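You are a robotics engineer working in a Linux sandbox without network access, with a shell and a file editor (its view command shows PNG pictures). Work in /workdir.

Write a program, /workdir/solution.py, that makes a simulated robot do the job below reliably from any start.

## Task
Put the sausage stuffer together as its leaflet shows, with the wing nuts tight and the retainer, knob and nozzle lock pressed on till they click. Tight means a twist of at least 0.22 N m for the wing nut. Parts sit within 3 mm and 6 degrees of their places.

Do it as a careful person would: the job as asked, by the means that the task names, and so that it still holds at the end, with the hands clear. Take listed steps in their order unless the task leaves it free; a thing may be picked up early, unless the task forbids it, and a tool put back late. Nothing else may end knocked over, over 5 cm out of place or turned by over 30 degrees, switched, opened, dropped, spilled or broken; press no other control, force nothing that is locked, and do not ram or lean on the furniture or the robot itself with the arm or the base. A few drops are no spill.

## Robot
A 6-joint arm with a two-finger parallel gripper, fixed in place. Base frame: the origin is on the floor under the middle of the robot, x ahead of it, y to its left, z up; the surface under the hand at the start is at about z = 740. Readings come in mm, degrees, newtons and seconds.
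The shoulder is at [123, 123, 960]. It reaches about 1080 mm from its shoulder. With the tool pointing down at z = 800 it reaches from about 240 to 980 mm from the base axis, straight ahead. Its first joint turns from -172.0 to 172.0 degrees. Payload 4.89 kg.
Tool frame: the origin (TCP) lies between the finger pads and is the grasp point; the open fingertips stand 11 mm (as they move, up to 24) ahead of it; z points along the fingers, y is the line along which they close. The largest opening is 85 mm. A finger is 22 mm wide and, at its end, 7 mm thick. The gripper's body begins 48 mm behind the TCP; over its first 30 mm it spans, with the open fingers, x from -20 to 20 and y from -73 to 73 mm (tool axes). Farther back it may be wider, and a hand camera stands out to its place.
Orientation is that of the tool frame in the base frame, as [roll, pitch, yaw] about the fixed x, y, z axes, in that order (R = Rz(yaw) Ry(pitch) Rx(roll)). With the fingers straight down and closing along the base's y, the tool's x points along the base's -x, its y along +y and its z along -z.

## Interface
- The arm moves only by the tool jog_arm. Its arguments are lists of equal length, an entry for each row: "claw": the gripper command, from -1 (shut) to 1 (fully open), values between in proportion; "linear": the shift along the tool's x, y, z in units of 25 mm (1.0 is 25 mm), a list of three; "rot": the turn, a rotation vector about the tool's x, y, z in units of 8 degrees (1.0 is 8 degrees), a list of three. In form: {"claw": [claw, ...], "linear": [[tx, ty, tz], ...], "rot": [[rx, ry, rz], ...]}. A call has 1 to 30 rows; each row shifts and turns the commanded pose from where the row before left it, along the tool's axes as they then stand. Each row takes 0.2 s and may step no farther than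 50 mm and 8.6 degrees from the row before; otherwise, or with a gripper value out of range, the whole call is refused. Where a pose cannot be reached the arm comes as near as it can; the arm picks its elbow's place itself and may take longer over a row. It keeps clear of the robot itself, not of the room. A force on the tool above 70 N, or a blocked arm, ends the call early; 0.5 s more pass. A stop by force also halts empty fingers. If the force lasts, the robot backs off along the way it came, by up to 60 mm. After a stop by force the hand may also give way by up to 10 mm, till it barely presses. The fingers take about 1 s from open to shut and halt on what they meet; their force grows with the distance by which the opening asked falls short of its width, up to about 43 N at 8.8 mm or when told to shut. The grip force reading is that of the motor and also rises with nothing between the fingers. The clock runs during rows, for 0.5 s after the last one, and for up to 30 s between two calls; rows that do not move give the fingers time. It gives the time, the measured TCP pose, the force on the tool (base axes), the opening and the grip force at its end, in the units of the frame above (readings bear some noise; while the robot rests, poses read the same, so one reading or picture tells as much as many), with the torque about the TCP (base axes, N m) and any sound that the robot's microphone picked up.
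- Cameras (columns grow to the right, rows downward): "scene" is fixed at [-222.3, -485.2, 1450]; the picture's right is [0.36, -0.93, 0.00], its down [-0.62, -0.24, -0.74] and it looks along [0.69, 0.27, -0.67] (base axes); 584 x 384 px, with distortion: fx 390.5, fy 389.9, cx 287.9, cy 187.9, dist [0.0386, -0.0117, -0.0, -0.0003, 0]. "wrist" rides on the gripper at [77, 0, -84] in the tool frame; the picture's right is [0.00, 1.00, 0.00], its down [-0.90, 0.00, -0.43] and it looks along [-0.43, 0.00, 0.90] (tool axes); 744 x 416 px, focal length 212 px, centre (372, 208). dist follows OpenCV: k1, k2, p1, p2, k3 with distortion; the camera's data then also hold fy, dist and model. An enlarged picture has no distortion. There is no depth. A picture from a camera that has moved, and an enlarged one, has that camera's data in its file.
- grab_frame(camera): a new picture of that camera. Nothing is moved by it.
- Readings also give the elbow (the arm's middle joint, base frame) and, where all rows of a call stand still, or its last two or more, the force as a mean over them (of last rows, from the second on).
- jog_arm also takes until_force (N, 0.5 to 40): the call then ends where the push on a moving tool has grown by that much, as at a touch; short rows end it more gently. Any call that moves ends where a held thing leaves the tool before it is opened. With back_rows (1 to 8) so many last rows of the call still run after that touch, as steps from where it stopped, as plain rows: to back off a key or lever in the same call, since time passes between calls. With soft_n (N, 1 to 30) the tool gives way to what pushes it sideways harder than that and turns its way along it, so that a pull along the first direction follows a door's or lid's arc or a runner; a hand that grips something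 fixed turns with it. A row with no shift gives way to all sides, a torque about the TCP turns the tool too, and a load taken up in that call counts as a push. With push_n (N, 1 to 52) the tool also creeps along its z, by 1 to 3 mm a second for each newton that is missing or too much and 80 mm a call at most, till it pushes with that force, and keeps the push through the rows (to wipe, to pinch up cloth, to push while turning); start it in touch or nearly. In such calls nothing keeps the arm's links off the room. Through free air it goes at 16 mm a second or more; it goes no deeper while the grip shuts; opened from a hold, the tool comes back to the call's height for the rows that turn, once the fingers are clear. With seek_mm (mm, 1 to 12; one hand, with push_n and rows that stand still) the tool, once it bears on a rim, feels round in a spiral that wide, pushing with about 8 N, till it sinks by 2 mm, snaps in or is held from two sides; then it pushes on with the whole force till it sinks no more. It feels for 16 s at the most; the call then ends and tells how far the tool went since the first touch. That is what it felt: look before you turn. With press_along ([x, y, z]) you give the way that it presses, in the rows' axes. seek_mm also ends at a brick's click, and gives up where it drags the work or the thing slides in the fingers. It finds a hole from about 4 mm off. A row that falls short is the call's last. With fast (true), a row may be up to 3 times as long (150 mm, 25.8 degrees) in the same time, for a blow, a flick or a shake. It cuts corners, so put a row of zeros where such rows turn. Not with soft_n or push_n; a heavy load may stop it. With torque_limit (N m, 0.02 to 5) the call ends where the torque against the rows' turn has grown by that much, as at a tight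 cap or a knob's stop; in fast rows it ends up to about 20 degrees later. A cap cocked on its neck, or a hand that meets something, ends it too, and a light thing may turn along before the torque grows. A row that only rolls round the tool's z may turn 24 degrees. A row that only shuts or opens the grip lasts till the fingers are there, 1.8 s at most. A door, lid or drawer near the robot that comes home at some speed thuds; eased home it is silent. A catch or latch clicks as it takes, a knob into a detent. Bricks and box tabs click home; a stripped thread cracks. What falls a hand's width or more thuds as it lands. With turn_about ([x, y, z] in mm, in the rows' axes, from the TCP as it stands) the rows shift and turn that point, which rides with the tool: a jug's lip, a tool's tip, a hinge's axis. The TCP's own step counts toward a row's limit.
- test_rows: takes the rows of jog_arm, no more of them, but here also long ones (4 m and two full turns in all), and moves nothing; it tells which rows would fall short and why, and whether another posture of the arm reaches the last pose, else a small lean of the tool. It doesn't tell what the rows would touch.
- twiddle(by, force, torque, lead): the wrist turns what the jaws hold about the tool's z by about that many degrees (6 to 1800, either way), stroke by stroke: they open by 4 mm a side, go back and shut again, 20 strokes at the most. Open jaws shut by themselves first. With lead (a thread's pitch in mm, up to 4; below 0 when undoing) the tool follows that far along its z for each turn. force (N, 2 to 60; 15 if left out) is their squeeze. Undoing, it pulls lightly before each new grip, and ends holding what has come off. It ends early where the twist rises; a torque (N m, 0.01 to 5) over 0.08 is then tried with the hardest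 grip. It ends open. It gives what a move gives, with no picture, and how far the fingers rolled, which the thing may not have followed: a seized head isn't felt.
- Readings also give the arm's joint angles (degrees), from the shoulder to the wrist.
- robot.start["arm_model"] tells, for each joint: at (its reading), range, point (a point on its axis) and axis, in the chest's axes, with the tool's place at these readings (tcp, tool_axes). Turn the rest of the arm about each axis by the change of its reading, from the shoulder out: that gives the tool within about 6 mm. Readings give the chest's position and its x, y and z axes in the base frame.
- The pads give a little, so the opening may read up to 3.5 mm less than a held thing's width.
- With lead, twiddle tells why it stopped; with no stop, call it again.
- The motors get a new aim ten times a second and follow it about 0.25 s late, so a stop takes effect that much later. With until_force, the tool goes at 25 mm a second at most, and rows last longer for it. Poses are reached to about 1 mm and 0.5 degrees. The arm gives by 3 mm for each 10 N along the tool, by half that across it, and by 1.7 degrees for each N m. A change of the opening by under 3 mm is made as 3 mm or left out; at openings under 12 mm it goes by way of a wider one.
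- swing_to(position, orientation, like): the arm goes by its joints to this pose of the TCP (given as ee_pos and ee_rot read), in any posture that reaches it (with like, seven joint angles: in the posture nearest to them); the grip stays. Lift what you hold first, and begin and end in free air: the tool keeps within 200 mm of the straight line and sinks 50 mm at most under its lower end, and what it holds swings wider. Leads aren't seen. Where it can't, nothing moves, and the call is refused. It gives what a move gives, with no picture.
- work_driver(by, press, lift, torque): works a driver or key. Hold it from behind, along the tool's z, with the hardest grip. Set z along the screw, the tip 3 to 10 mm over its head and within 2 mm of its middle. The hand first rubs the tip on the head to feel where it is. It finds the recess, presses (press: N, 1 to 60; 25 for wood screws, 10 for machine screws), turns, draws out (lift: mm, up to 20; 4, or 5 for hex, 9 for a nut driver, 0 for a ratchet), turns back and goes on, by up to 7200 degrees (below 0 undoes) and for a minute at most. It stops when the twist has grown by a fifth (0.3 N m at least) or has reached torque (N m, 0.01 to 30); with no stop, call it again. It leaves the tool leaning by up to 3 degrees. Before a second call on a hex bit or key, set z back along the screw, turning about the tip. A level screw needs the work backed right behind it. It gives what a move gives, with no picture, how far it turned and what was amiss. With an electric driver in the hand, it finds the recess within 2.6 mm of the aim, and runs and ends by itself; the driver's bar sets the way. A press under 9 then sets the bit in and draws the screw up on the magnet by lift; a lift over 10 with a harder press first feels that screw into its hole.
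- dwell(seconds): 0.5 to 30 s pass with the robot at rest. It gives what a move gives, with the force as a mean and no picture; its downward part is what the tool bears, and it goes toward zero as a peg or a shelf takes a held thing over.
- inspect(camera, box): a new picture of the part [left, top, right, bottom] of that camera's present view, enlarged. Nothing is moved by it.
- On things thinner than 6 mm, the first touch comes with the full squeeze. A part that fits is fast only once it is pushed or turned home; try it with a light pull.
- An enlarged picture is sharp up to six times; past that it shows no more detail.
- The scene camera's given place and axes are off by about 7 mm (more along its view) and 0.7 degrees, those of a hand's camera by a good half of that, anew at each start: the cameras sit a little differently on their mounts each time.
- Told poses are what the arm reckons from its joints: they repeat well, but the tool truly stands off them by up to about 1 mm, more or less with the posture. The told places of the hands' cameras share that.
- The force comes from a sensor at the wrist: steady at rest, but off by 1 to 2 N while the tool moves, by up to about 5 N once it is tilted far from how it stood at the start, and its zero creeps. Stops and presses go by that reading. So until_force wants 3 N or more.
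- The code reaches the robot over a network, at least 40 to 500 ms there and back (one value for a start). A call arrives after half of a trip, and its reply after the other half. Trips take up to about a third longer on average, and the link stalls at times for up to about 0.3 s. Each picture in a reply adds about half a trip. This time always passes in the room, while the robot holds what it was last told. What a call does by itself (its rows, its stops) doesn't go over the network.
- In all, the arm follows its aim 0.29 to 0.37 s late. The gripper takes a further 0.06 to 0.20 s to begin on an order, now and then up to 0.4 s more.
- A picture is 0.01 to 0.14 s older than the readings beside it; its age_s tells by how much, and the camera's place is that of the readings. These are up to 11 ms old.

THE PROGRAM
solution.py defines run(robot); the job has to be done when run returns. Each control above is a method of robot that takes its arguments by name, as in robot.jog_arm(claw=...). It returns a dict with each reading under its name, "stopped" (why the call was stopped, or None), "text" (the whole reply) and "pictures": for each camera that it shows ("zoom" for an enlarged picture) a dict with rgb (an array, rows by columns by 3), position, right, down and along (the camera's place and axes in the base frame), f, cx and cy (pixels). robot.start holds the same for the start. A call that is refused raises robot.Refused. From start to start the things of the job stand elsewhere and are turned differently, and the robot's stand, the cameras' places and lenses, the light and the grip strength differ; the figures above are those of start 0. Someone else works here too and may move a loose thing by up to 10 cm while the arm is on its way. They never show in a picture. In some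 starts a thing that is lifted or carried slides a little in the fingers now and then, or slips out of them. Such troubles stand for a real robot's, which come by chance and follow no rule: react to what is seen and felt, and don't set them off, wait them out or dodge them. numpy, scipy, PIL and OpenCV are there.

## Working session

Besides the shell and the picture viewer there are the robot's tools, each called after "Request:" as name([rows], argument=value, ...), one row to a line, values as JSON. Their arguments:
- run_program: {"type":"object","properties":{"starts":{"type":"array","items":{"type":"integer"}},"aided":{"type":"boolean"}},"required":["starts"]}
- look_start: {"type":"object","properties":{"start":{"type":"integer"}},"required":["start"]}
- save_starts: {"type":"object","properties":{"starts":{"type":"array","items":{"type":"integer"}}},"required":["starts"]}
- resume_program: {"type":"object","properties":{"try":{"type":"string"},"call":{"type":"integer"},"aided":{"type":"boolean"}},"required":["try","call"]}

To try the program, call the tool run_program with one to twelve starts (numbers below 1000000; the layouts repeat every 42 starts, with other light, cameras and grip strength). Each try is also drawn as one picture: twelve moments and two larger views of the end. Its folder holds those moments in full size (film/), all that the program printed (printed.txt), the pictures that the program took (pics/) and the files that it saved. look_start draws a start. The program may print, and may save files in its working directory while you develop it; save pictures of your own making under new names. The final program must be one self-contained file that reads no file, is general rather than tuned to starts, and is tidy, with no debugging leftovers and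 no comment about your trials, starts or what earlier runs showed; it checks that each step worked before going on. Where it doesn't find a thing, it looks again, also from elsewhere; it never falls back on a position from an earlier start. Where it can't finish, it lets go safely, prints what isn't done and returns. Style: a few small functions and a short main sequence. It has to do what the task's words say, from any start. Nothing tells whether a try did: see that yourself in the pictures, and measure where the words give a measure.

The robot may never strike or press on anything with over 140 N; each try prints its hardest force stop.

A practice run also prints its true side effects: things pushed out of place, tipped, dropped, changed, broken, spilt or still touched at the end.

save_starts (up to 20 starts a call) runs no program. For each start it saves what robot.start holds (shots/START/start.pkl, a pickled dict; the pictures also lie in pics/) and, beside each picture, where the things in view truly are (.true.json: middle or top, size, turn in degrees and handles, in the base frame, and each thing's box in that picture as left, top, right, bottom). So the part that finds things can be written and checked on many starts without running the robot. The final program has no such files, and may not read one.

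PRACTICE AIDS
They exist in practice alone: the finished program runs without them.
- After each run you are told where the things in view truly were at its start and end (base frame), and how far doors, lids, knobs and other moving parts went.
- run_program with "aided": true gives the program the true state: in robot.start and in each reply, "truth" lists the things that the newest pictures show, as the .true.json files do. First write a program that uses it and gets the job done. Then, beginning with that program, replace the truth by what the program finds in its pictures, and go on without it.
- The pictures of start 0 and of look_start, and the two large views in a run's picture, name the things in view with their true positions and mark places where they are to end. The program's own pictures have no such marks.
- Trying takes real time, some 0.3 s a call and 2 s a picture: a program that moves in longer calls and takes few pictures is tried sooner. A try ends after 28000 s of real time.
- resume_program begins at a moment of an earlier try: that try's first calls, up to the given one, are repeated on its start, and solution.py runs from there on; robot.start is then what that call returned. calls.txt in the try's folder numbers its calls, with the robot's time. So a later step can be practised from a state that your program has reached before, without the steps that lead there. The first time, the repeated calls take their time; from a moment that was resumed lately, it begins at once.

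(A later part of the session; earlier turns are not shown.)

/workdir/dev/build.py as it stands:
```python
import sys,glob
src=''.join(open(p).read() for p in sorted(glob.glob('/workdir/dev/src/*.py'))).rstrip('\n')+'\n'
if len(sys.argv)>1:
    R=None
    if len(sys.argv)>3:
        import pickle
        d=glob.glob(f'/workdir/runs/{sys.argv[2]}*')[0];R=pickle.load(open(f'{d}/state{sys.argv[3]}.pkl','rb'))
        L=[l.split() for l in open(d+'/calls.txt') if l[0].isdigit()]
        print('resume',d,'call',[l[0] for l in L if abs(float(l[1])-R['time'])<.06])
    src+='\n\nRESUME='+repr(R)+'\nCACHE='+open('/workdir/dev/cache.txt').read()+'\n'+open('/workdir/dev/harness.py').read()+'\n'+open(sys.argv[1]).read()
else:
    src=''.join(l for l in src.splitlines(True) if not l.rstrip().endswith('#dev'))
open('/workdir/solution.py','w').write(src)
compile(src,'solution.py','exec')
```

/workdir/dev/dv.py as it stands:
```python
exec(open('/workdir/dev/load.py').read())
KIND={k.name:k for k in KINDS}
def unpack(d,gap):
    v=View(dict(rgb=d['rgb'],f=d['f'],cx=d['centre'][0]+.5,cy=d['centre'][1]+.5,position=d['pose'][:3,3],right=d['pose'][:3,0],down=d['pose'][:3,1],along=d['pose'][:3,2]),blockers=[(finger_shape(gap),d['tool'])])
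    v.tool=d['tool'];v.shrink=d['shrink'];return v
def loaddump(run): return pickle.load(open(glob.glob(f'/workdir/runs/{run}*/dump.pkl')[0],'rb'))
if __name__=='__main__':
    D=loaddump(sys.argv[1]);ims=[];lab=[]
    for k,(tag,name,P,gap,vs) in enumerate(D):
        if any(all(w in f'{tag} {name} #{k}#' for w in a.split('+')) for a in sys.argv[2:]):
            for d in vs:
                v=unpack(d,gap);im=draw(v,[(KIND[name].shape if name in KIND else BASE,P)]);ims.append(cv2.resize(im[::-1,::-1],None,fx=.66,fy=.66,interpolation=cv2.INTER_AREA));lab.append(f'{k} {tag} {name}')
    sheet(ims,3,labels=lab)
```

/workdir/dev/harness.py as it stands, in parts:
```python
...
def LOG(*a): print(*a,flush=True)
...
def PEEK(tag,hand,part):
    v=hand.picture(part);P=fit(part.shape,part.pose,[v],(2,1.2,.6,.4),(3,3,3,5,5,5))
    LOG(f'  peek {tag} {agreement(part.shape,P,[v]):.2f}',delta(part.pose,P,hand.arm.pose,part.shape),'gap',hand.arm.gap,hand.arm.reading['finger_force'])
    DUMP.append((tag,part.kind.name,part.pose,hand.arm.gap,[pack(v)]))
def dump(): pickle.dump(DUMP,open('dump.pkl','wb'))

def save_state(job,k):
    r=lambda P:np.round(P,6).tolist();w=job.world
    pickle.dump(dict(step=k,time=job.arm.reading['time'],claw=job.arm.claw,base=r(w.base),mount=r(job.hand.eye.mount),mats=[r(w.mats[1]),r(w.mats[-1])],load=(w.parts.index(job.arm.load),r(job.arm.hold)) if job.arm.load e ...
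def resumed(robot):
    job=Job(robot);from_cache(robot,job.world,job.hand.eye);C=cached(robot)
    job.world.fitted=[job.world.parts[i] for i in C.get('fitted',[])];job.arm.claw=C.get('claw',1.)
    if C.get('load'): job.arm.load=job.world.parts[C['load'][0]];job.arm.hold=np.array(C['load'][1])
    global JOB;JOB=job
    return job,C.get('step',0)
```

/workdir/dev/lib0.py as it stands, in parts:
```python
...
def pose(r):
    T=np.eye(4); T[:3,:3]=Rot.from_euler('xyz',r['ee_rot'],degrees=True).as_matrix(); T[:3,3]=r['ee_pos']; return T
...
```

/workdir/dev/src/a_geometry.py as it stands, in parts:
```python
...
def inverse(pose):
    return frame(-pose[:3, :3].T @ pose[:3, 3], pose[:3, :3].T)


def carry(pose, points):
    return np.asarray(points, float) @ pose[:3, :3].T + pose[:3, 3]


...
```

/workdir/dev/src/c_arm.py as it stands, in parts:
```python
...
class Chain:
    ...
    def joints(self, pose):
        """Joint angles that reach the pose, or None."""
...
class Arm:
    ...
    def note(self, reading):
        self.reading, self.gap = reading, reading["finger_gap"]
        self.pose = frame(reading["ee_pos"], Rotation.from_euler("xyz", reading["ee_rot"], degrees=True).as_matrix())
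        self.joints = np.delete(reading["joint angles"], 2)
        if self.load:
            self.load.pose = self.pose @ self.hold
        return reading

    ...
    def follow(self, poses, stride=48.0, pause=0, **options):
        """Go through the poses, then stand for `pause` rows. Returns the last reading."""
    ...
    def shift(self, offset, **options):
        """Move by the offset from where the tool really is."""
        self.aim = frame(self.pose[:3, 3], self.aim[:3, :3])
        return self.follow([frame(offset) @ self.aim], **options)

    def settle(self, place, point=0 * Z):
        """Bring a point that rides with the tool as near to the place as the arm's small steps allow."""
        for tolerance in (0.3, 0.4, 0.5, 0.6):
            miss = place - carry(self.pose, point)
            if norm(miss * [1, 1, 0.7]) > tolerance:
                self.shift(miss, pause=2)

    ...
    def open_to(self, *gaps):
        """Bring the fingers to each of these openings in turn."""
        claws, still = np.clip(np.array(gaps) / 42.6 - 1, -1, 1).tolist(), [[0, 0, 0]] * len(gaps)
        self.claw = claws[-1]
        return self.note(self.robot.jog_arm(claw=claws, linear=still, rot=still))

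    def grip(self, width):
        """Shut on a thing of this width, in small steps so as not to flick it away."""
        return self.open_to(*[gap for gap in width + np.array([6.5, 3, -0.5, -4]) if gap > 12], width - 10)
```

```bash
cd /workdir/dev; cat src/d_vision.py src/e_setup.py src/f_find.py
```

```text
# ---------------------------------------------------------------- pictures

class View:
    """One picture, the pose of its camera, and what stands in the way of that camera.

    Masks and coarse matching work on a copy that is shrunk to suit things at `distance`.
    """

    def __init__(self, picture, tool=None, mount=None, blockers=(), distance=1e4):
        self.rgb, self.blockers, self.tool = picture["rgb"], list(blockers), tool
        self.shrink = min(1.0, 1.8 * distance / picture["f"])
        self.image = cv2.GaussianBlur(self.rgb.astype("f4"), (0, 0), 0.8)
        self.f, self.centre = picture["f"], np.array([picture["cx"], picture["cy"]]) - 0.5
        self.size = np.array(self.rgb.shape[1::-1])
        axes = Rotation.from_matrix(np.array([picture["right"], picture["down"], picture["along"]]).T).as_matrix()
        self.pose, self.station = frame(picture["position"], axes), tuple(np.round(picture["position"]))
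        if tool is not None:
            # The camera's axes are told more finely than the tool's.
            self.tool = frame(tool[:3, 3], axes @ CAMERA_MOUNT[:3, :3].T)
            self.pose = self.tool @ mount

    def small(self):
        shrunk = cv2.resize(self.rgb.astype("f4"), None, fx=self.shrink, fy=self.shrink, interpolation=cv2.INTER_AREA)
        return cv2.GaussianBlur(shrunk, (0, 0), 0.8)

    def paints(self):
        """A mask for each colour of the kit."""
        red, green, blue = np.log(np.moveaxis(self.small, 2, 0) + 4)
        greenness, warmth = green - (red + blue) / 2, red - blue
        masks = {"red": (warmth > 0.45) & (greenness < -0.1), "yellow": (warmth > 0.45) & (greenness > 0.1),
                 "blue": warmth < -0.5, "grey": (np.abs(warmth) < 0.45) & (np.abs(greenness - 0.02) < 0.11)}
        return {paint: mask.astype("u1") for paint, mask in masks.items()} | {"mirror": np.ones(red.shape, "u1")}

    def grain(self):
        """The way the edges run near each pixel, as vectors of twice their angle, up to 1 long."""
        level = np.log(self.small + 20)
        dx, dy = (cv2.Sobel(level, cv2.CV_32F, k, 1 - k) / 8 for k in (1, 0))
        field = np.dstack([(dx * dx - dy * dy).mean(2), (2 * dx * dy).mean(2)])
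        field = cv2.GaussianBlur(field / (norm(field)[..., None] + 0.015 ** 2), (0, 0), 1.6)
        return field / np.maximum(norm(field)[..., None], 0.6)

    def busy(self):
        """A mask of the pixels near sharp edges; shadows are too soft to count."""
        level = np.log(self.small + 20)
        return cv2.dilate((norm(level - cv2.GaussianBlur(level, (0, 0), 2)) > 0.065).astype("u1"), np.ones((7, 7), "u1"))

    def pixels(self, local):
        return self.f * local[..., :2] / np.maximum(local[..., 2:], 1e-3) + self.centre

    def locate(self, points):
        return self.pixels(carry(inverse(self.pose), points))

    def frames(self, pixels, margin=3):
        return ((pixels > margin) & (pixels < self.size - 1 - margin)).all(-1)

    def on_level(self, pixels, height):
        """Where the pixels' rays meet a level plane."""
        flat = (np.asarray(pixels, float) - self.centre) / self.f
        rays = np.concatenate([flat, np.ones_like(flat[..., :1])], -1) @ self.pose[:3, :3].T
        return self.pose[:3, 3] + rays * (height - self.pose[2, 3]) / np.minimum(rays[..., 2:], -1e-3)

    def sample(self, pixels):
        return cv2.remap(self.image, pixels.astype("f4"), None, cv2.INTER_LINEAR, borderMode=cv2.BORDER_REPLICATE)

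    def values(self, mask, points):
        """The mask's values at those of the points that lie in the picture, and 0 at the others."""
        return cv2.remap(mask, (self.shrink * self.locate(points))[None].clip(-9, 9e3).astype("f4"), None, cv2.INTER_NEAREST)[0]

    def gather(self, field, local, pivot, changes):
        """A field's values at points in the camera's frame, after each small shift and turn about `pivot`."""
        axes = self.pose[:3, None, :3]
        motions = np.vstack([np.broadcast_to(axes, (3, *local.shape)), np.radians(np.cross(axes, local - pivot))])
        rates = (motions[..., :2] - motions[..., 2:] * local[:, :2] / local[:, 2:]) * self.f / local[:, 2:]
        pixels = changes.astype("f4") @ rates.reshape(6, -1).astype("f4") + self.pixels(local).ravel().astype("f4")
        pixels *= self.shrink
        return cv2.remap(field, pixels.reshape(len(changes), -1, 2), None, cv2.INTER_NEAREST).reshape(len(changes), -1)

    def match(self, shape, pose, changes, paint=None):
        """How well the shape fits the picture's edges and colours after each of the changes (up to 1)."""
        into, toward = inverse(self.pose) @ pose, unit(carry(inverse(pose), self.pose[:3, 3]) - shape.centre)
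        local, _, normals = self.project(shape, pose, shape.facing(tuple(np.round(4 * toward))))
        doubled = np.c_[normals[:, 0] ** 2 - normals[:, 1] ** 2, 2 * normals[:, 0] * normals[:, 1]].astype("f4")
        pivot = carry(into, shape.centre)
        score = self.gather(self.grain, local, pivot, changes) @ doubled.ravel() / len(local)
        if paint:
            score *= np.minimum(1, 0.3 + self.gather(self.paints[paint], carry(into, shape.core[:24]), pivot, changes).mean(1))
        return score

    def discount(self, shape, pose, filled=True):
        """Take the edges of a thing that is known already out of the busy mask."""
        for solid in shape.solids:
            pixels = self.shrink * self.locate(carry(pose, solid.edges(6)[:, :3]))
            hull = cv2.convexHull(pixels.clip(-1e4, 1e4).astype("i4"))
            cv2.polylines(self.busy, [hull], True, 0, 19)
            if filled:
                cv2.fillConvexPoly(self.busy, hull, 0)

    def visible(self, shape, pose):
        """Indices of the shape's edge samples that this view would show."""
        eye = carry(inverse(pose), self.pose[:3, 3])
        points, tangents = shape.outline(eye)
        crosswise = np.abs((unit(eye - points) * tangents).sum(1)) < 0.95
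        keep = np.flatnonzero(crosswise & self.frames(self.locate(carry(pose, points))))
        keep = keep[~shape.hides(points[keep], eye)]
        for other, place in self.blockers:
            into = inverse(place) @ pose
            keep = keep[~other.hides(carry(into, points[keep]), carry(into, eye))]
        return keep

    def project(self, shape, pose, pick):
        """Edge samples in the camera's frame, their pixels, and their normals in the picture."""
        into = inverse(self.pose) @ pose
        points, tangents = shape.outline(inverse(into)[:3, 3], pick)
        local, tangents = carry(into, points), tangents @ into[:3, :3].T
        along = unit(tangents[:, :2] - local[:, :2] * tangents[:, 2:] / local[:, 2:])
        return local, self.pixels(local), along[:, ::-1] * [-1, 1]

    def search(self, pixels, normals, reach):
        """Offset along each normal to the likeliest edge within about `reach` pixels, and its strength (0 to 1)."""
        steps = np.arange(-np.ceil(reach) - 2, np.ceil(reach) + 3)
        lines = pixels[:, None] + steps[:, None] * normals[:, None]
        along = normals[:, None, ::-1] * [-1, 1]
        profile = sum(self.sample(lines + k * along) for k in (-1.5, 0, 1.5)) / 3
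        slope = norm(profile[:, 2:] - profile[:, :-2]) / 2
        before, peak, after = slope[:, :-2], slope[:, 1:-1], slope[:, 2:]
        strength = peak ** 2 / (peak + 1.5 + 0.02 * norm(profile[:, 2:-2])) ** 2 * ((peak >= before) & (peak > after))
        offset = steps[2:-2] + np.clip(0.5 * (after - before) / np.maximum(2 * peak - before - after, 1e-6), -1, 1)
        best = np.arange(len(pixels)), (strength * np.exp(-(offset / reach) ** 2)).argmax(1)
        return offset[best], strength[best]


def equations(view, shape, pose, local, normals, offsets):
    """How small shifts and turns of the shape and of the camera, each in its own frame, move edges by `offsets`."""
    pull = view.f / local[:, 2:] * np.c_[normals, -(normals * local[:, :2]).sum(1) / local[:, 2]]
    into = inverse(pose) @ view.pose
    own, lever = pull @ into[:3, :3].T, carry(into, local) - shape.centre
    return np.c_[own, np.radians(np.cross(lever, own)), -pull, -np.radians(np.cross(local, pull)), offsets]


def edge_equations(view, shape, pose, pick, reach):
    """Weighted equations that take the picked edge samples to the edges found within `reach` pixels."""
    local, pixels, normals = view.project(shape, pose, pick)
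    offsets, strength = view.search(pixels, normals, reach)
    weights = np.sqrt(strength / (1 + (2.5 * offsets / reach) ** 2))
    return equations(view, shape, pose, local, normals, offsets) * weights[:, None]


def shift_equations(view, shape, pose):
    """Equations that take the shape to where this view alone shows it, up to 16 mm away."""
    shifts = lattice(range(-16, 17), range(-16, 17), range(-9, 10, 3)) @ view.pose[:3, :3].T
    seen = fit(shape, best_match(shape, [pose], np.hstack([shifts, 0 * shifts]), [view])[1], [view], (2, 1))
    pick = view.visible(shape, pose)
    local, pixels, normals = view.project(shape, pose, pick)
    return equations(view, shape, pose, local, normals, ((view.project(shape, seen, pick)[1] - pixels) * normals).sum(1))


def nudged(pose, change, centre=0 * Z):
    """The pose shifted and turned (about `centre`) in its own frame."""
    return pose @ frame(centre + change[:3], turn(change[3:6])) @ frame(-centre)


def solve(rows, drift, spread):
    """Least-squares change, held by a prior of width `spread` from which the estimate is `drift` away."""
    a, b, stiffness = rows[:, :len(spread)], rows[:, -1], 1 / np.square(spread)
    return np.linalg.solve(a.T @ a + np.diag(stiffness), a.T @ b - stiffness * drift)


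def fit(shape, pose, views, reaches=(3, 2, 1, 0.6, 0.4), spread=(3, 3, 3, 8, 8, 8)):
    """Bring the shape's edges onto those in the pictures; `reaches` are the search widths in mm."""
    drift = np.zeros(6)
    for reach in reaches:
        picks = [(view, view.visible(shape, pose)) for view in views]
        for _ in range(2):
            rows = [edge_equations(view, shape, pose, pick, max(1.5, reach * view.f / norm(view.pose[:3, 3] - pose[:3, 3])))
                    for view, pick in picks if len(pick)]
            if not rows:
                return pose
            change = solve(np.vstack(rows), drift, spread)
            pose, drift = nudged(pose, change, shape.centre), drift + change
    return pose


def agreement(shape, pose, views):
    """The share (0 to 1) of the shape's visible edges that the pictures bear out."""
    marks = [np.zeros(20)]
    for view in views:
        pick = view.visible(shape, pose)
        if len(pick):
            local, pixels, normals = view.project(shape, pose, pick)
            reach = max(1.2, 0.5 * view.f / local[:, 2].mean())
            offset, strength = view.search(pixels, normals, reach)
            marks.append(np.minimum(strength / 0.4, 1) * (np.abs(offset) < reach))
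    return np.concatenate(marks).mean()


def best_match(shape, poses, changes, views, paint=None):
    """The best score and pose that come of making one of the changes (in the base frame) to one of the poses."""
    scores = np.array([sum(view.match(shape, pose, changes, paint) for view in views) for pose in poses]) / len(views)
    which, how = np.unravel_index(scores.argmax(), scores.shape)
    back = poses[which][:3, :3].T
    return scores.max(), nudged(poses[which], np.r_[back @ changes[how, :3], back @ changes[how, 3:]], shape.centre)


def shake(shape, pose, views, paint, spread):
    """Improve a rough pose by ever smaller random changes."""
    for scale in (1, 0.8, 0.6, 0.45, 0.3, 0.2):
        changes = np.vstack([np.zeros(6), RANDOM.normal(size=(1500, 6)) * spread * scale])
        pose = best_match(shape, [pose], changes, views, paint)[1]
    return pose


# ---------------------------------------------------------------- looking

def tool_axes(toward, tilt=0.0):
    """Fingers down with the camera facing the heading `toward`, then swung that way by `tilt`."""
    return turn(toward * Z) @ turn((180 - tilt) * Y)


def viewpoint(target, toward, pitch, distance, tilt=None):
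    """Tool pose whose camera sees the target along the heading `toward`, `pitch` away from straight down."""
    axes = tool_axes(toward, pitch - 15 if tilt is None else tilt)
    return frame(target - distance * tool_axes(toward, pitch)[:, 2] - axes @ CAMERA_MOUNT[:3, 3], axes)


class Eye:
    """The hand camera."""

    def __init__(self, arm):
        self.arm, self.mount = arm, CAMERA_MOUNT
        picture = arm.robot.grab_frame(camera="wrist")["pictures"]["wrist"]
        self.f, self.size = picture["f"], np.array(picture["rgb"].shape[1::-1])

    def shoot(self, target, radius, blockers=()):
        """A picture that is enlarged to hold a ball of this radius round the target."""
        local = carry(inverse(self.arm.pose @ self.mount), target)
        zoom = np.clip(self.size[1] / 2 / (self.f * radius * norm(local) / local[2] ** 2), 1.05, 6)
        half = self.size / 2 / zoom
        middle = np.clip(self.size / 2 + self.f * local[:2] / local[2], half, self.size - half)
        reply = self.arm.robot.inspect(camera="wrist", box=np.r_[middle - half, middle + half].tolist())
        self.last = reply  #dev
        blockers = [(finger_shape(self.arm.gap), self.arm.pose), *blockers]
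        return View(reply["pictures"]["zoom"], self.arm.pose, self.mount, blockers, norm(local))

    def calibrate(self, base, views):
        """Find the base's pose and the camera's seat on the hand together. Returns the base's pose."""
        drift, spread = np.zeros(12), (20, 20, 2, 0.02, 0.02, 10, 10, 10, 10, 1, 1, 1)
        for reach in (None, 4, 3, 2, 2, 1.5, 1.5, 1.5):
            rows = [edge_equations(view, BASE, base, view.visible(BASE, base), reach) if reach else
                    shift_equations(view, BASE, base) for view in views]
            change = solve(np.vstack(rows), drift, spread)
            base, self.mount, drift = nudged(base, change, BASE.centre), nudged(self.mount, change[6:]), drift + change
            for view in views:
                view.pose = view.tool @ self.mount
        return base


def red_plate(view):
    """Rough pose of the base from the largest red patch of its size, or None."""
    red, green, blue = np.moveaxis(view.image + 4, 2, 0)
    mask = ((red > 1.65 * green) & (red > 1.65 * blue) & (green < 1.35 * blue)).astype("u1")
    mask = cv2.morphologyEx(mask, cv2.MORPH_CLOSE, np.ones((7, 7), "u1"))
    mask = cv2.morphologyEx(mask, cv2.MORPH_OPEN, np.ones((9, 9), "u1"))
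    outlines = cv2.findContours(mask, cv2.RETR_EXTERNAL, cv2.CHAIN_APPROX_NONE)[0]
    for outline in sorted(outlines, key=cv2.contourArea, reverse=True):
        corners = cv2.boxPoints(cv2.minAreaRect(view.on_level(outline[:, 0], PLATE_TOP - 3)[:, :2].astype("f4")))
        short, long = sorted([corners[1] - corners[0], corners[2] - corners[1]], key=norm)
        if 130 < norm(short) < 200 and 195 < norm(long) < 270:
            middle = corners.mean(0)
            back = heading(short * np.sign(short @ middle))
            return frame([*middle, PLATE_TOP], turn((back - 90) * Z)) @ frame(25 * Y)
    return None



# ---------------------------------------------------------------- finding parts

class Part:
    def __init__(self, kind, pose, score=1.0):
        self.kind, self.shape, self.pose, self.score = kind, kind.shape, pose, score

    @property
    def centre(self):
        return carry(self.pose, self.shape.centre)

    def overlaps(self, shape, pose):
        return (shape.distance(carry(inverse(pose) @ self.pose, self.shape.core)) < 0.5).mean() > 0.1


def resting_axes(kind, effort):
    """The ways in which the kind may rest: upright, commonly (effort 1), or at all (effort 2)."""
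    step = min(24, np.degrees(5 / kind.shape.reach))
    for tilt in ([0], kind.tilts, range(0, 181, 30 if kind.symmetry else 15))[effort]:
        upright = tilt % 180 == 0
        for roll in range(0, kind.symmetry, 30) if effort == 2 and kind.symmetry and not upright else [0]:
            for yaw in np.arange(0, (kind.symmetry or 1) if upright else 360, step):
                yield turn(yaw * Z) @ turn(tilt * X) @ turn(roll * Z)


def best_views(views, point):
    """From each place of the camera, the view that has the point nearest to its middle."""
    chosen = {}
    for view in sorted(views, key=lambda view: np.abs(view.locate(point) / view.size - 0.5).max()):
        if view.frames(view.locate(point), 10):
            chosen.setdefault(view.station, view)
    return list(chosen.values())


def likeness(kind, pose, views):
    """How well the pictures bear out a part of this kind at this pose, in outline and colour (0 to 1)."""
    painted = [0.0]
    for view in views:
        core = carry(pose, kind.shape.core)
        painted += list(view.values(view.paints[kind.paint], core)[view.frames(view.locate(core))])
    return agreement(kind.shape, pose, views) * min(1, 0.3 + np.mean(painted))


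def spots(views, area, paint):
    """Places in the area, well apart, where most of the camera's places show sharp edges by that paint."""
    seen, busy = {}, {}
    for view in views:
        mask = view.busy & cv2.dilate(view.paints[paint], np.ones((7, 7), "u1"))
        seen[view.station] = seen.get(view.station, 0) | view.frames(view.locate(area))
        busy[view.station] = busy.get(view.station, 0) | view.values(mask, area)
    live, found = area[sum(busy.values()) > np.maximum(0.6 * sum(seen.values()), 1)], []
    while len(live):
        near = np.abs(live[:, None] - live).max(2) < 19
        most = near.sum(1).argmax()
        if near[most].sum() < 6:
            break
        found.append(live[most])
        live = live[~near[most]]
    return found


def proposals(kind, places, views, effort):
    """Rough poses of the kind, the best first and at most one near each place."""
    shape, found = kind.shape, []
    changes = lattice(*[np.linspace(-24, 24, 21)] * 2, (-5, 0, 5, 10), [0], [0], [0])
    poses = [frame(axes=axes) @ frame(-shape.centre) for axes in resting_axes(kind, effort)]
    poses = [raised(pose, TABLE_TOP + 5 - carry(pose, shape.skin)[:, 2].min()) for pose in poses]
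    for place in places:
        near = best_views(views, place + carry(poses[0], shape.centre) * Z - place * Z)
        if len(near) > 1:
            found.append(best_match(shape, [frame(place * [1, 1, 0]) @ pose for pose in poses], changes, near, kind.paint))
    return [pose for score, pose in sorted(found, key=lambda entry: -entry[0]) if score > 0.2]


def refined(kind, pose, views, tries=3):
    """The part that fits the views best near a rough pose."""
    shape, tilt, parts = kind.shape, min(12, 300 / kind.shape.reach), []
    for attempt in range(tries + 1):
        start = shake(shape, pose, views, kind.paint, (2, 2, 3, tilt, tilt, tilt)) if attempt else pose
        fitted = fit(shape, start, views, (2, 1.2, 0.6), (3, 3, 3, 5, 5, 5))
        parts.append(Part(kind, fitted, likeness(kind, fitted, views)))
        if parts[-1].score > 0.8:
            break
    return max(parts, key=lambda part: part.score)


def identify(world, area, views):
    """Add to the world those of its missing parts that the views show in the area."""
    for view in views:
        for shape, pose in world.things() + view.blockers:
            view.discount(shape, pose, filled=shape not in (MAT, TABLE))
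    for effort, enough in enumerate((0.68, 0.62, 0.5)):
        kinds = [kind for kind in world.missing() if effort != 1 or kind.tilts != (0,)]
        places = {paint: spots(views, area, paint) for paint in {kind.paint for kind in kinds}}
        found = [refined(kind, pose, best_views(views, carry(pose, kind.shape.centre)))
                 for kind in kinds for pose in proposals(kind, places[kind.paint], views, effort)[:2 * kind.count + effort]]
        for part in sorted(found, key=lambda part: -part.score):
            if part.score > enough and part.kind in world.missing() and not any(part.overlaps(other.shape, other.pose) for other in world.parts):
                world.parts.append(part)
                LOG('  found', effort, part.kind.name, round(part.score, 2), carry(inverse(world.base), part.centre).round(), round(angle_between(part.pose[:3, 2], Z)))  #dev
                for view in views:
                    view.discount(part.shape, part.pose)
```

```bash
cd /workdir/dev; ls ../runs | tail -12; tail -30 ../runs/021_start0/printed.txt; cat off.py t22.py dp.py dz.py; cat ../shots/0/pics/*wrist*.true.json | head -c 3000
```

```text
010_start0
011_start0
012_start0
013_start0
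014_start0
015_start0
016_start0
017_start0
018_start0
019_start0
020_start0
021_start0
  peek hover 0.82 [-2.54 -0.22  4.09  1.01  0.    0.38] gap 20.9 41.6
  lower 0.3 off [0.48 0.75] [-0.9, -0.2, 0.4] [-0.01, -0.12, 0.0] stopped in row 9: the for None
  peek down 0.88 [-1.36  0.03  2.14 -1.05 -0.    0.27] gap 20.9 41.3
  locate wing nut 0.91 moved [-0.03  0.07 -0.47] tilt 91.4 at [390.98  62.32   2.76]
  plan False 7.9 tilt 50 origin in tool [ 4.6  -0.   31.64]
  at pick 0.5 [ 0.02  0.13 -0.38] [0.1, -0.2, -0.4]
  peek open 0.81 [-3.69  0.4   5.71 -1.17  3.4   1.06] gap 48.4 0.2
  peek shut 0.81 [-3.72  0.08  5.83 -1.35  3.14  1.23] gap 38.0 40.6
  peek lifted 0.83 [-2.77  0.    3.66  0.6  -0.51 -0.53] gap 38.0 40.3
  peek hover 0.89 [-0.12 -0.2  -0.32 -0.4   0.68  0.36] gap 38.0 40.1
  lower 0.4 off [-0.23  0.02] [-1.5, 0.2, 4.3] [-0.02, -0.06, -0.04] None None
  peek down 0.90 [-0.37 -0.23 -0.11 -0.36 -0.06  0.32] gap 38.0 40.1
  locate wing nut 0.78 moved [ 0.32 -0.15  0.37] tilt 1.7 at [386.65  54.63  -5.22]
  plan True 1.4 tilt 0 origin in tool [ 0.    0.   36.39]
  at pick 12.0 [-0.11 -0.05 -0.39] [-0.8, 0.3, 0.1]
  peek open 0.86 [-0.89 -0.15  0.15 -0.16  0.79  0.  ] gap 15.1 0.1
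  peek shut 0.71 [-0.13 -0.3  -0.64  0.14  1.2  -0.  ] gap 4.9 40.8
  peek lifted 0.68 [-1.22 -0.09  0.54 -0.15  1.31  0.  ] gap 4.9 40.3
  peek hover 0.76 [-0.62 -0.04  0.15 -0.57 -0.9   0.  ] gap 4.9 40.1
  lower -0.8 off [-0.47 -0.39] [0.6, 0.4, 1.0] [-0.04, 0.05, -0.03] None None
Traceback (most recent call last):
  File "solution.py", line 1432, in run
    save_state(job,k);LOG('==',k,STEPS[k].kind.name,job.arm.reading['time']);job.install(STEPS[k])
                                                                             ~~~~~~~~~~~^^^^^^^^^^
  File "solution.py", line 1333, in install
    step.finish(hand, plan.goal)
    ~~~~~~~~~~~^^^^^^^^^^^^^^^^^
  File "solution.py", line 1363, in start_thread
    raise Trouble("stop")
<run_path>.Trouble: stop
exec(open('/workdir/dev/load.py').read())
RESUME=None;CACHE=eval(open('/workdir/dev/cache.txt').read());exec(open('/workdir/dev/harness.py').read())
class FakeRobot:
    def __init__(s,i): s.start=pickle.load(open(f'/workdir/shots/{i}/start.pkl','rb'))
    def grab_frame(s,camera): return s.start
def offline(i): return resumed(FakeRobot(i))[0]
exec(open('/workdir/dev/off.py').read())
only=sys.argv[1].split(',')
for i in map(int,sys.argv[2:]):
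    job=offline(i);world=job.world;base=world.base;print('start',i)
    for step in STEPS:
        kind=step.kind;c=world.loose(kind)
        if not c: continue
        p=c[0]
        for rep in range(4 if any(o in kind.name for o in only) else 0):
            t=time.time()
            try: pl,direct=job.plan(p,step)
            except Trouble as e: print('  ',e,angle_between(p.pose[:3,2],Z));break
            g=inverse(pl.start)@pl.pick;pp=pl.goal@g;hb=hand_balls(round(pl.width));low=(carry(pl.pick,hb[:,:3])[:,2]-hb[:,3]).min()-carry(p.pose,p.shape.skin)[:,2].min()
            print(f"  {kind.name:14s} {time.time()-t:4.1f}s {'D' if direct else 'r'} cost {pl.cost:4.1f} w {pl.width:.1f} parttilt {angle_between(p.pose[:3,2],Z):3.0f} pick {angle_between(pl.pick[:3,2],-Z):3.0f} lean {np.degrees(np.arcsin(pl.pick[2,1])):3.0f} place {angle_between(pp[:3,2],-Z):3.0f} cam {heading(inverse(base)[:3,:3]@pp[:3,0]):4.0f} {'low ' if pp[2,0]<-.05 else 'high' if pp[2,0]>.05 else '    '} origin in tool {inverse(g)[:3,3].round(1)} tips over foot {low:.1f}",flush=True)
            p.pose=pl.goal
            if direct: break
        p.pose=job.seat(step);world.fitted.append(p)
# crops with overlay, chosen by tags: dp.py run name tag,tag size
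exec(open('/workdir/dev/dv.py').read().split("if __name__")[0])
D=loaddump(sys.argv[1]);ims=[];lab=[];size=int(sys.argv[4]) if len(sys.argv)>4 else 370
for k,(tag,name,P,gap,vs) in enumerate(D):
    if sys.argv[2] in name and (tag in sys.argv[3].split(',') or str(k) in sys.argv[3].split(',')):
        for d in vs[-1:]:
            v=unpack(d,gap);ims.append(crop(v,KIND[name].shape,P,size,True,.8));lab.append(f'{k} {tag} {name}')
sheet(ims,1480//size,labels=lab)
# plain big crops: dz.py run tag+name [size]
exec(open('/workdir/dev/dv.py').read().split("if __name__")[0])
D=loaddump(sys.argv[1]);ims=[];lab=[]
for k,(tag,name,P,gap,vs) in enumerate(D):
    if any(all(w in f'{tag} {name} #{k}#' for w in a.split('+')) for a in sys.argv[2:]):
        for d in vs:
            v=unpack(d,gap);ims.append(crop(v,KIND[name].shape,P,480,False,.6));lab.append(f'{k} {tag} {name}')
sheet(ims,3,labels=lab)
{"time_s": 0.0, "things": [{"name": "outlet cup", "centre": [748.0, -74.0, 774.0], "size": [59.0, 88.0, 48.0], "yaw": -136.0, "tilt": 0, "foot_top_z": [750.0, 798.0], "box": [367, 238, 412, 289]}, {"name": "gasket", "centre": [785.0, 117.0, 760.0], "size": [52.0, 52.0, 5.0], "yaw": -136.0, "tilt": 0, "foot_top_z": [758.0, 763.0], "box": [478, 264, 494, 280]}, {"name": "plunger", "centre": [827.0, -154.0, 839.0], "size": [46.0, 46.0, 178.0], "yaw": -136.0, "tilt": 0, "foot_top_z": [750.0, 928.0], "box": [334, 278, 359, 368]}, {"name": "piston seal", "centre": [724.0, 58.0, 761.0], "size": [46.0, 46.0, 6.0], "yaw": -136.0, "tilt": 0, "foot_top_z": [758.0, 764.0], "box": [444, 239, 470, 258]}, {"name": "barrel", "centre": [885.0, -28.0, 810.0], "size": [52.0, 52.0, 120.0], "yaw": -135.0, "tilt": 0, "foot_top_z": [750.0, 870.0], "box": [394, 296, 429, 368]}, {"name": "cross head", "centre":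 [838.0, 32.0, 756.0], "size": [156.0, 48.0, 12.0], "yaw": 37.0, "tilt": 0, "foot_top_z": [750.0, 762.0], "box": [405, 262, 458, 318]}, {"name": "guide bush", "centre": [363.0, -566.0, 760.0], "size": [30.0, 30.0, 21.0], "yaw": -63.0, "tilt": 0, "foot_top_z": [750.0, 771.0]}, {"name": "washer", "centre": [367.0, -282.0, 759.0], "size": [24.0, 24.0, 3.0], "yaw": -137.0, "tilt": 0, "foot_top_z": [758.0, 761.0], "box": [211, 0, 234, 16]}, {"name": "washer", "centre": [316.0, -330.0, 759.0], "size": [24.0, 24.0, 3.0], "yaw": -137.0, "tilt": 0, "foot_top_z": [758.0, 761.0]}, {"name": "steel nozzle", "centre": [168.0, -470.0, 752.0], "size": [30.0, 75.0, 30.0], "yaw": 50.0, "tilt": 103, "foot_top_z": [730.0, 773.0]}, {"name": "wide nozzle", "centre": [445.0, -457.0, 792.0], "size": [30.0, 30.0, 85.0], "yaw": 70.0, "tilt": 0, "foot_top_z": [750.0, 835.0], "box": [16, 59, 129, 92]}, {"name": "thin nozzle", "centre": [396.0, -359.0, 782.0], "size": [30.0, 30.0, 65.0], "yaw": -142.0, "tilt": 0, "foot_top_z": [750.0, 815.0], "box": [112, 7, 186, 49]}, {"name": "retainer disc", "centre": [679.0, 14.0, 755.0], "size": [44.0, 44.0, 11.0], "yaw": -120.0, "tilt": 0, "foot_top_z": [750.0, 761.0], "box": [423, 217, 449, 240]}, {"name": "wing nut", "centre": [553.0, -442.0, 758.0], "size": [38.0, 17.0, 21.0], "yaw": -94.0, "tilt": 90, "foot_top_z": [750.0, 767.0], "box": [141, 151, 170, 167]}, {"name": "wing nut", "centre": [363.0, -425.0, 758.0], "size": [38.0, 17.0, 21.0], "yaw": 49.0, "tilt": 90, "foot_top_z": [750.0, 767.0], "box": [90, 0, 120, 19]}, {"name": "palm knob", "centre": [493.0, -496.0, 768.0], "size": [42.0, 42.0, 37.0], "yaw": 31.0, "tilt": 0, "foot_top_z": [750.0, 787.0], "box": [63, 101, 117, 135]}]}
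```

```bash
cd /workdir/dev; cat > x_thread.py <<'EOF'
def run(robot):
    job,first=resumed(robot);hand,arm,world=job.hand,job.arm,job.world
    nut=arm.load;arm.note(arm.reading)
    def show(tag,r): LOG(tag,'z',round(carry(inverse(world.base),arm.pose[:3,3])[2],1),'xy',carry(inverse(world.base),arm.pose[:3,3])[:2],'j',arm.joints[5],'F',r['wrist_force'],'T',r['torque'],'gap',arm.gap,r['finger_force'],r.get('heard'),r['stopped'])
    def roll(a,**o):
        n=int(np.ceil(abs(a)/23));r=arm.note(robot.jog_arm(claw=[arm.claw]*n,linear=[[0,0,0]]*n,rot=[[0,0,a/n/8]]*n,**o));arm.aim=arm.pose;return r
    try:
        show('start',arm.reading);LOG(arm.hold)
        r=arm.shift(-8*Z,stride=1,until_force=4);show('touch',r)
        PEEK('touch',hand,nut)
        for k in range(3):
            a=min(180,170-arm.joints[5])
            for j in range(2):
                r=roll(a/2,push_n=3,torque_limit=.3);show(f'stroke {k}',r)
                if k==0 and j==0: LOG(r['text'])
            PEEK('turned',hand,nut)
            show('open',arm.open_to(48));arm.load=None
            show('back',roll(-180))
            show('shut',arm.grip(5))
            if k==0: save_state(job,101)
    except Exception: traceback.print_exc()
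    dump()
EOF
python build.py x_thread.py 021 100
```

```text
resume /workdir/runs/021_start0 call ['688']
```

Request:
resume_program(try="021_start0", call=688, aided=true)

```text
start 0: the program ran to its end; ended at 1000 s after 21 calls; force stops 0; side effects: stuffer nut0 is still touched; picture: runs/022_start0/film.png
truly, at the start (base frame, mm): outlet cup middle [748.0, -74.0, 774.0], turned -136.0 degrees; gasket middle [785.0, 117.0, 760.0], turned -136.0 degrees; plunger middle [827.0, -154.0, 839.0], turned -136.0 degrees; piston seal middle [724.0, 58.0, 761.0], turned -136.0 degrees; barrel middle [885.0, -28.0, 810.0], turned -135.0 degrees; cross head middle [838.0, 32.0, 756.0], turned 37.0 degrees; guide bush middle [363.0, -566.0, 760.0], turned -63.0 degrees; washer middle [367.0, -282.0, 759.0], turned -137.0 degrees; washer middle [316.0, -330.0, 759.0], turned -137.0 degrees; steel nozzle middle [168.0, -470.0, 752.0], turned 50.0 degrees; wide nozzle middle [445.0, -457.0, 792.0], turned 70.0 degrees; thin nozzle middle [396.0, -359.0, 782.0], turned -142.0 degrees; retainer disc middle [679.0, 14.0, 755.0], turned -120.0 degrees; wing nut middle [553.0, -442.0, 758.0], turned -94.0 degrees; wing nut middle [363.0, -425.0, 758.0], turned 49.0 degrees; palm knob middle [493.0, -496.0, 768.0], turned 31.0 degrees
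truly, at the end (base frame, mm): outlet cup middle [619.0, -265.0, 779.0], turned -136.0 degrees; plunger middle [629.0, -276.0, 881.0], turned -134.0 degrees; barrel middle [629.0, -276.0, 852.0], turned -52.0 degrees; cross head middle [629.0, -276.0, 918.0], turned 45.0 degrees; guide bush middle [629.0, -276.0, 925.0], turned -60.0 degrees; washer middle [673.0, -231.0, 926.0], turned -154.0 degrees; washer middle [584.0, -319.0, 926.0], turned -138.0 degrees; steel nozzle middle [168.0, -470.0, 752.0], turned 50.0 degrees; wide nozzle middle [445.0, -457.0, 792.0], turned 70.0 degrees; thin nozzle middle [396.0, -359.0, 782.0], turned -142.0 degrees; wing nut middle [585.0, -319.0, 943.0], turned -90.0 degrees; wing nut middle [361.0, -427.0, 758.0], turned 49.0 degrees; palm knob middle [493.0, -496.0, 768.0], turned 31.0 degrees; nozzle lock middle [290.0, -371.0, 758.0], turned 57.0 degrees; stuffer base middle [611.0, -257.0, 841.0], turned -135.0 degrees; stuffer leaflet middle [780.0, -427.0, 873.0], turned -135.0 degrees
y [62.12  0.03] j -134.1 F [0.2, 0.5, 0.3] T [-0.04, -0.01, 0.02] gap 4.9 40.8 None stopped in row 5: the force on the tool changed by as much as was asked; the commanded pose now lies on the row's line, as far along as the tool got
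  peek touch 0.77 [-0.5  -0.05  0.05 -0.26 -0.9   0.  ] gap 4.9 40.8
stroke 0 z 216.2 xy [62.12 -0.39] j -44.0 F [-2.4, 2.8, 2.9] T [-0.02, -0.09, 0.02] gap 4.9 40.6 None None
time: 972.3
ee_pos: [584.4, -318.9, 971.5]
ee_rot: [179.6, 0.0, 180.0]
wrist_force: [-2.4, 2.8, 2.9]
torque: [-0.02, -0.09, 0.02]
finger_gap: 4.9
finger_force: 40.6
joint angles: [-44.0, 18.8, 0.0, 93.4, 112.0, 89.7, -44.0]
elbow: [163.9, -90.0, 1362.0]
joints allow a turn about the tool's z of: [220.0, -130.0]
chest position: [-0.1, 0.0, 959.8]
chest axes: [[1.0, 0.0, 0.0001], [0.0, 1.0, -0.0001], [-0.0001, 0.0001, 1.0]]
stroke 0 z 215.6 xy [62.04 -0.32] j 45.8 F [0.6, 4.6, 2.7] T [-0.11, -0.07, 0.02] gap 5.2 41.0 None None
  peek turned 0.80 [-1.05 -0.06  0.76 -0.2  -1.7   0.  ] gap 5.2 41.0
open z 215.6 xy [62.04 -0.32] j 46.0 F [-0.5, 0.6, 0.3] T [-0.1, -0.05, -0.03] gap 48.1 0.1 None None
back z 215.1 xy [62.82  0.31] j -134.2 F [0.0, 0.7, 0.2] T [-0.12, 0.01, -0.02] gap 48.1 0.1 None None
shut z 215.1 xy [62.54  0.6 ] j -134.2 F [2.1, 0.4, 0.6] T [-0.07, -0.04, -0.03] gap 4.9 40.7 None None
stroke 1 z 214.7 xy [62.61 -0.75] j -44.2 F [-2.5, 3.8, 3.0] T [0.01, -0.04, 0.03] gap 5.2 40.5 None None
stroke 1 z 214.3 xy [61.41 -0.68] j 45.9 F [1.5, 4.7, 3.2] T [-0.06, -0.01, 0.0] gap 4.9 40.7 None None
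  peek turned 0.76 [-0.83  0.18  1.23 -0.45 -1.68  0.  ] gap 4.9 40.7
open z 214.3 xy [61.48 -0.61] j 46.1 F [-0.1, 0.2, 0.4] T [-0.05, 0.0, -0.03] gap 47.6 0.0 None None
back z 213.2 xy [62.68  0.31] j -134.3 F [0.3, 0.2, -0.2] T [-0.03, 0.05, -0.01] gap 47.6 0.2 None None
shut z 214.3 xy [62.33  0.53] j -134.3 F [0.8, 0.4, 3.7] T [0.0, -0.12, -0.01] gap 4.9 40.4 None None
stroke 2 z 213.9 xy [62.33 -0.61] j -44.2 F [-1.9, 4.1, 2.7] T [0.02, -0.13, 0.02] gap 4.9 40.6 None None
stroke 2 z 213.5 xy [61.41 -0.68] j 45.9 F [1.4, 4.4, 0.8] T [-0.09, -0.14, 0.01] gap 5.2 40.2 None None
  peek turned 0.73 [-0.59  0.11  1.08 -0.78  2.61 -0.  ] gap 5.2 40.2
open z 213.5 xy [61.55 -0.68] j 46.1 F [-0.3, 0.1, 0.3] T [-0.02, -0.04, -0.01] gap 47.6 0.0 None None
back z 213.4 xy [62.89 -0.04] j -134.1 F [-0.1, 0.3, -0.2] T [-0.05, -0.02, -0.02] gap 47.6 0.1 None None
shut z 213.7 xy [62.47  0.38] j -134.1 F [1.9, -0.4, 0.9] T [0.04, -0.11, -0.02] gap 4.9 40.2 None None
```

```bash
cd /workdir; head -12 runs/022_start0/printed.txt; ls runs/022_start0; cd dev; python dz.py 022 touch turned
```

```text
start z 219.4 xy [62.75 -0.04] j -134.0 F [0.6, 0.4, 1.0] T [-0.04, 0.05, -0.03] gap 4.9 40.3 None None
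[[-1.   -0.   -0.   -0.02]
 [-0.    1.   -0.    0.  ]
 [ 0.    0.   -1.   37.09]
 [ 0.    0.    0.    1.  ]]
touch z 216.6 xy [62.12  0.03] j -134.1 F [0.2, 0.5, 0.3] T [-0.04, -0.01, 0.02] gap 4.9 40.8 None stopped in row 5: the force on the tool changed by as much as was asked; the commanded pose now lies on the row's line, as far along as the tool got
  peek touch 0.77 [-0.5  -0.05  0.05 -0.26 -0.9   0.  ] gap 4.9 40.8
stroke 0 z 216.2 xy [62.12 -0.39] j -44.0 F [-2.4, 2.8, 2.9] T [-0.02, -0.09, 0.02] gap 4.9 40.6 None None
time: 972.3
ee_pos: [584.4, -318.9, 971.5]
ee_rot: [179.6, 0.0, 180.0]
wrist_force: [-2.4, 2.8, 2.9]
calls.txt
dump.pkl
film
film.png
pics
printed.txt
solution.py
state101.pkl
```

View /workdir/dev/m.png

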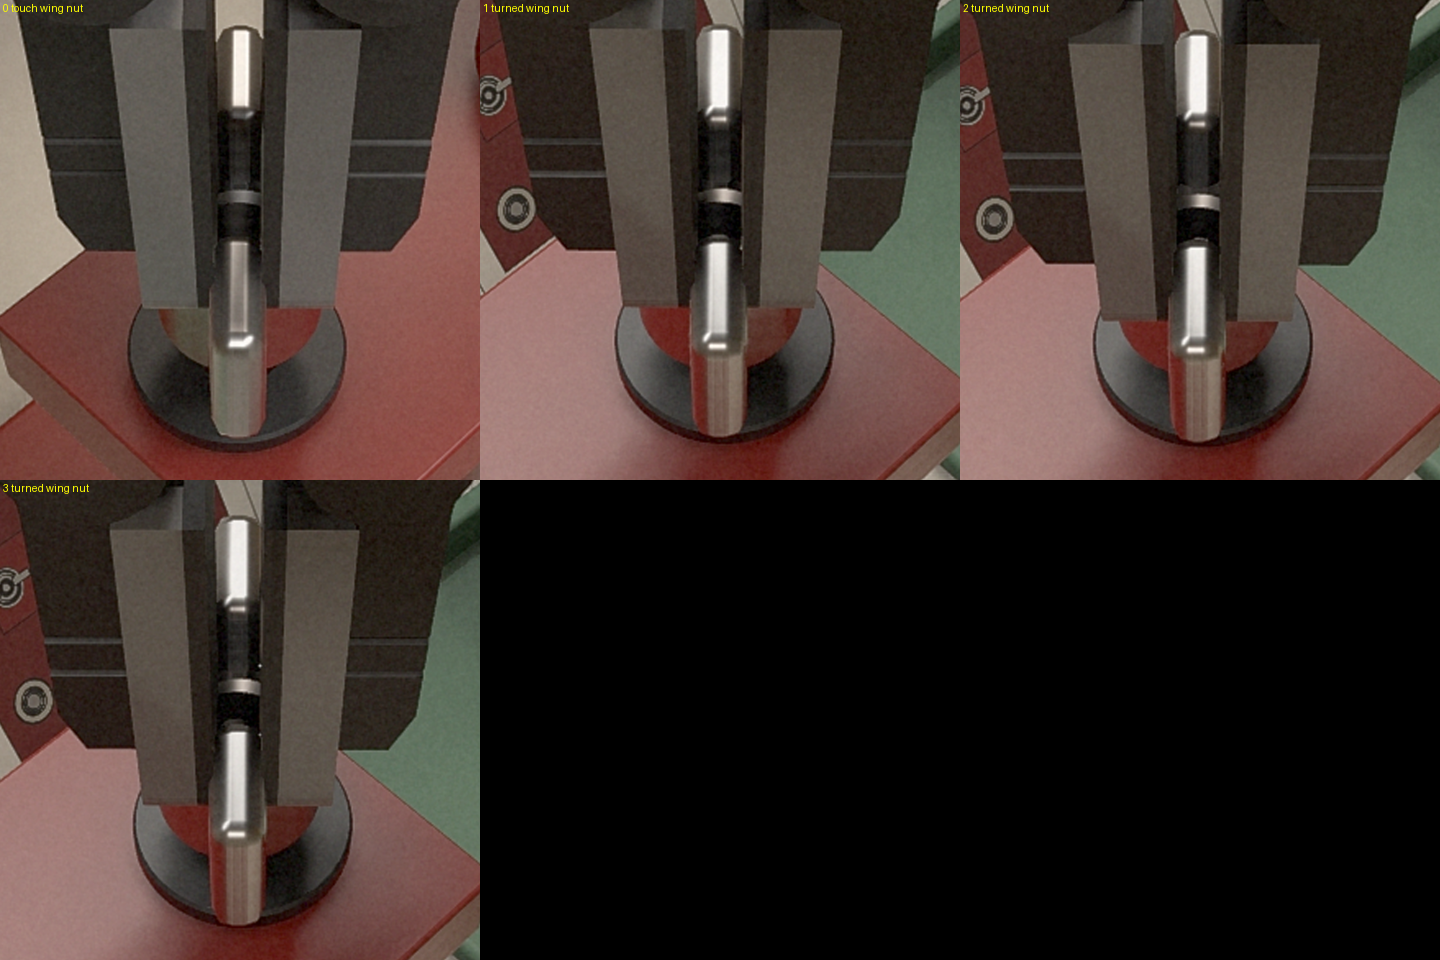

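```bash
cd /workdir/dev; cat ../runs/022_start0/calls.txt | tail -22 | cut -c1-150; cat > x_thread.py <<'EOF'
def run(robot):
    job,first=resumed(robot);hand,arm,world=job.hand,job.arm,job.world
    nut=arm.load;arm.note(arm.reading)
    def show(tag,r): LOG(tag,r['time'],'z',round(carry(inverse(world.base),arm.pose[:3,3])[2],1),'xy',carry(inverse(world.base),arm.pose[:3,3])[:2],'j',arm.joints[5],'F',r['wrist_force'],'T',r['torque'],'gap',arm.gap,r.get('heard'),r['stopped'])
    def roll(a,step=23,**o):
        n=int(np.ceil(abs(a)/step));r=arm.note(robot.jog_arm(claw=[arm.claw]*n,linear=[[0,0,0]]*n,rot=[[0,0,a/n/8]]*n,**o));arm.aim=arm.pose;return r
    try:
        r=arm.shift(-8*Z,stride=1,until_force=4);show('touch',r)
        for k in range(12):
            r=roll(180,push_n=3,torque_limit=.12);show(f'stroke {k}',r)
            if r['stopped']: break
            low=arm.pose[:3,3]+(2*Z if k==0 else 0)
            arm.open_to(48);arm.load=None
            roll(-180);arm.settle(low)
            show('shut',arm.open_to(12,-5))
        show('rest',arm.follow([],pause=3))
        arm.load=nut;save_state(job,102);arm.load=None
        for k in range(25):
            r=roll(2);show(f'creep {k}',r)
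            if abs(r['torque'][2])>.45: break
        show('rest',arm.follow([],pause=3))
        show('open',arm.open_to(20))
        arm.shift(40*Z)
    except Exception: traceback.print_exc()
    dump()
EOF
python build.py x_thread.py 021 100
```

```text
688 968.7 s jog_arm
689 968.8 s grab_frame
690 970.5 s jog_arm
691 970.5 s inspect
692 972.3 s jog_arm
693 974.0 s jog_arm
694 974.1 s inspect
695 976.1 s jog_arm
696 978.5 s jog_arm
697 980.2 s jog_arm
698 981.9 s jog_arm
699 983.6 s jog_arm
700 983.7 s inspect
701 986.0 s jog_arm
702 988.3 s jog_arm
703 990.2 s jog_arm
704 991.9 s jog_arm
705 993.6 s jog_arm
706 993.7 s inspect
707 995.8 s jog_arm
708 998.1 s jog_arm
709 1000.1 s jog_arm
resume /workdir/runs/021_start0 call ['688']
```

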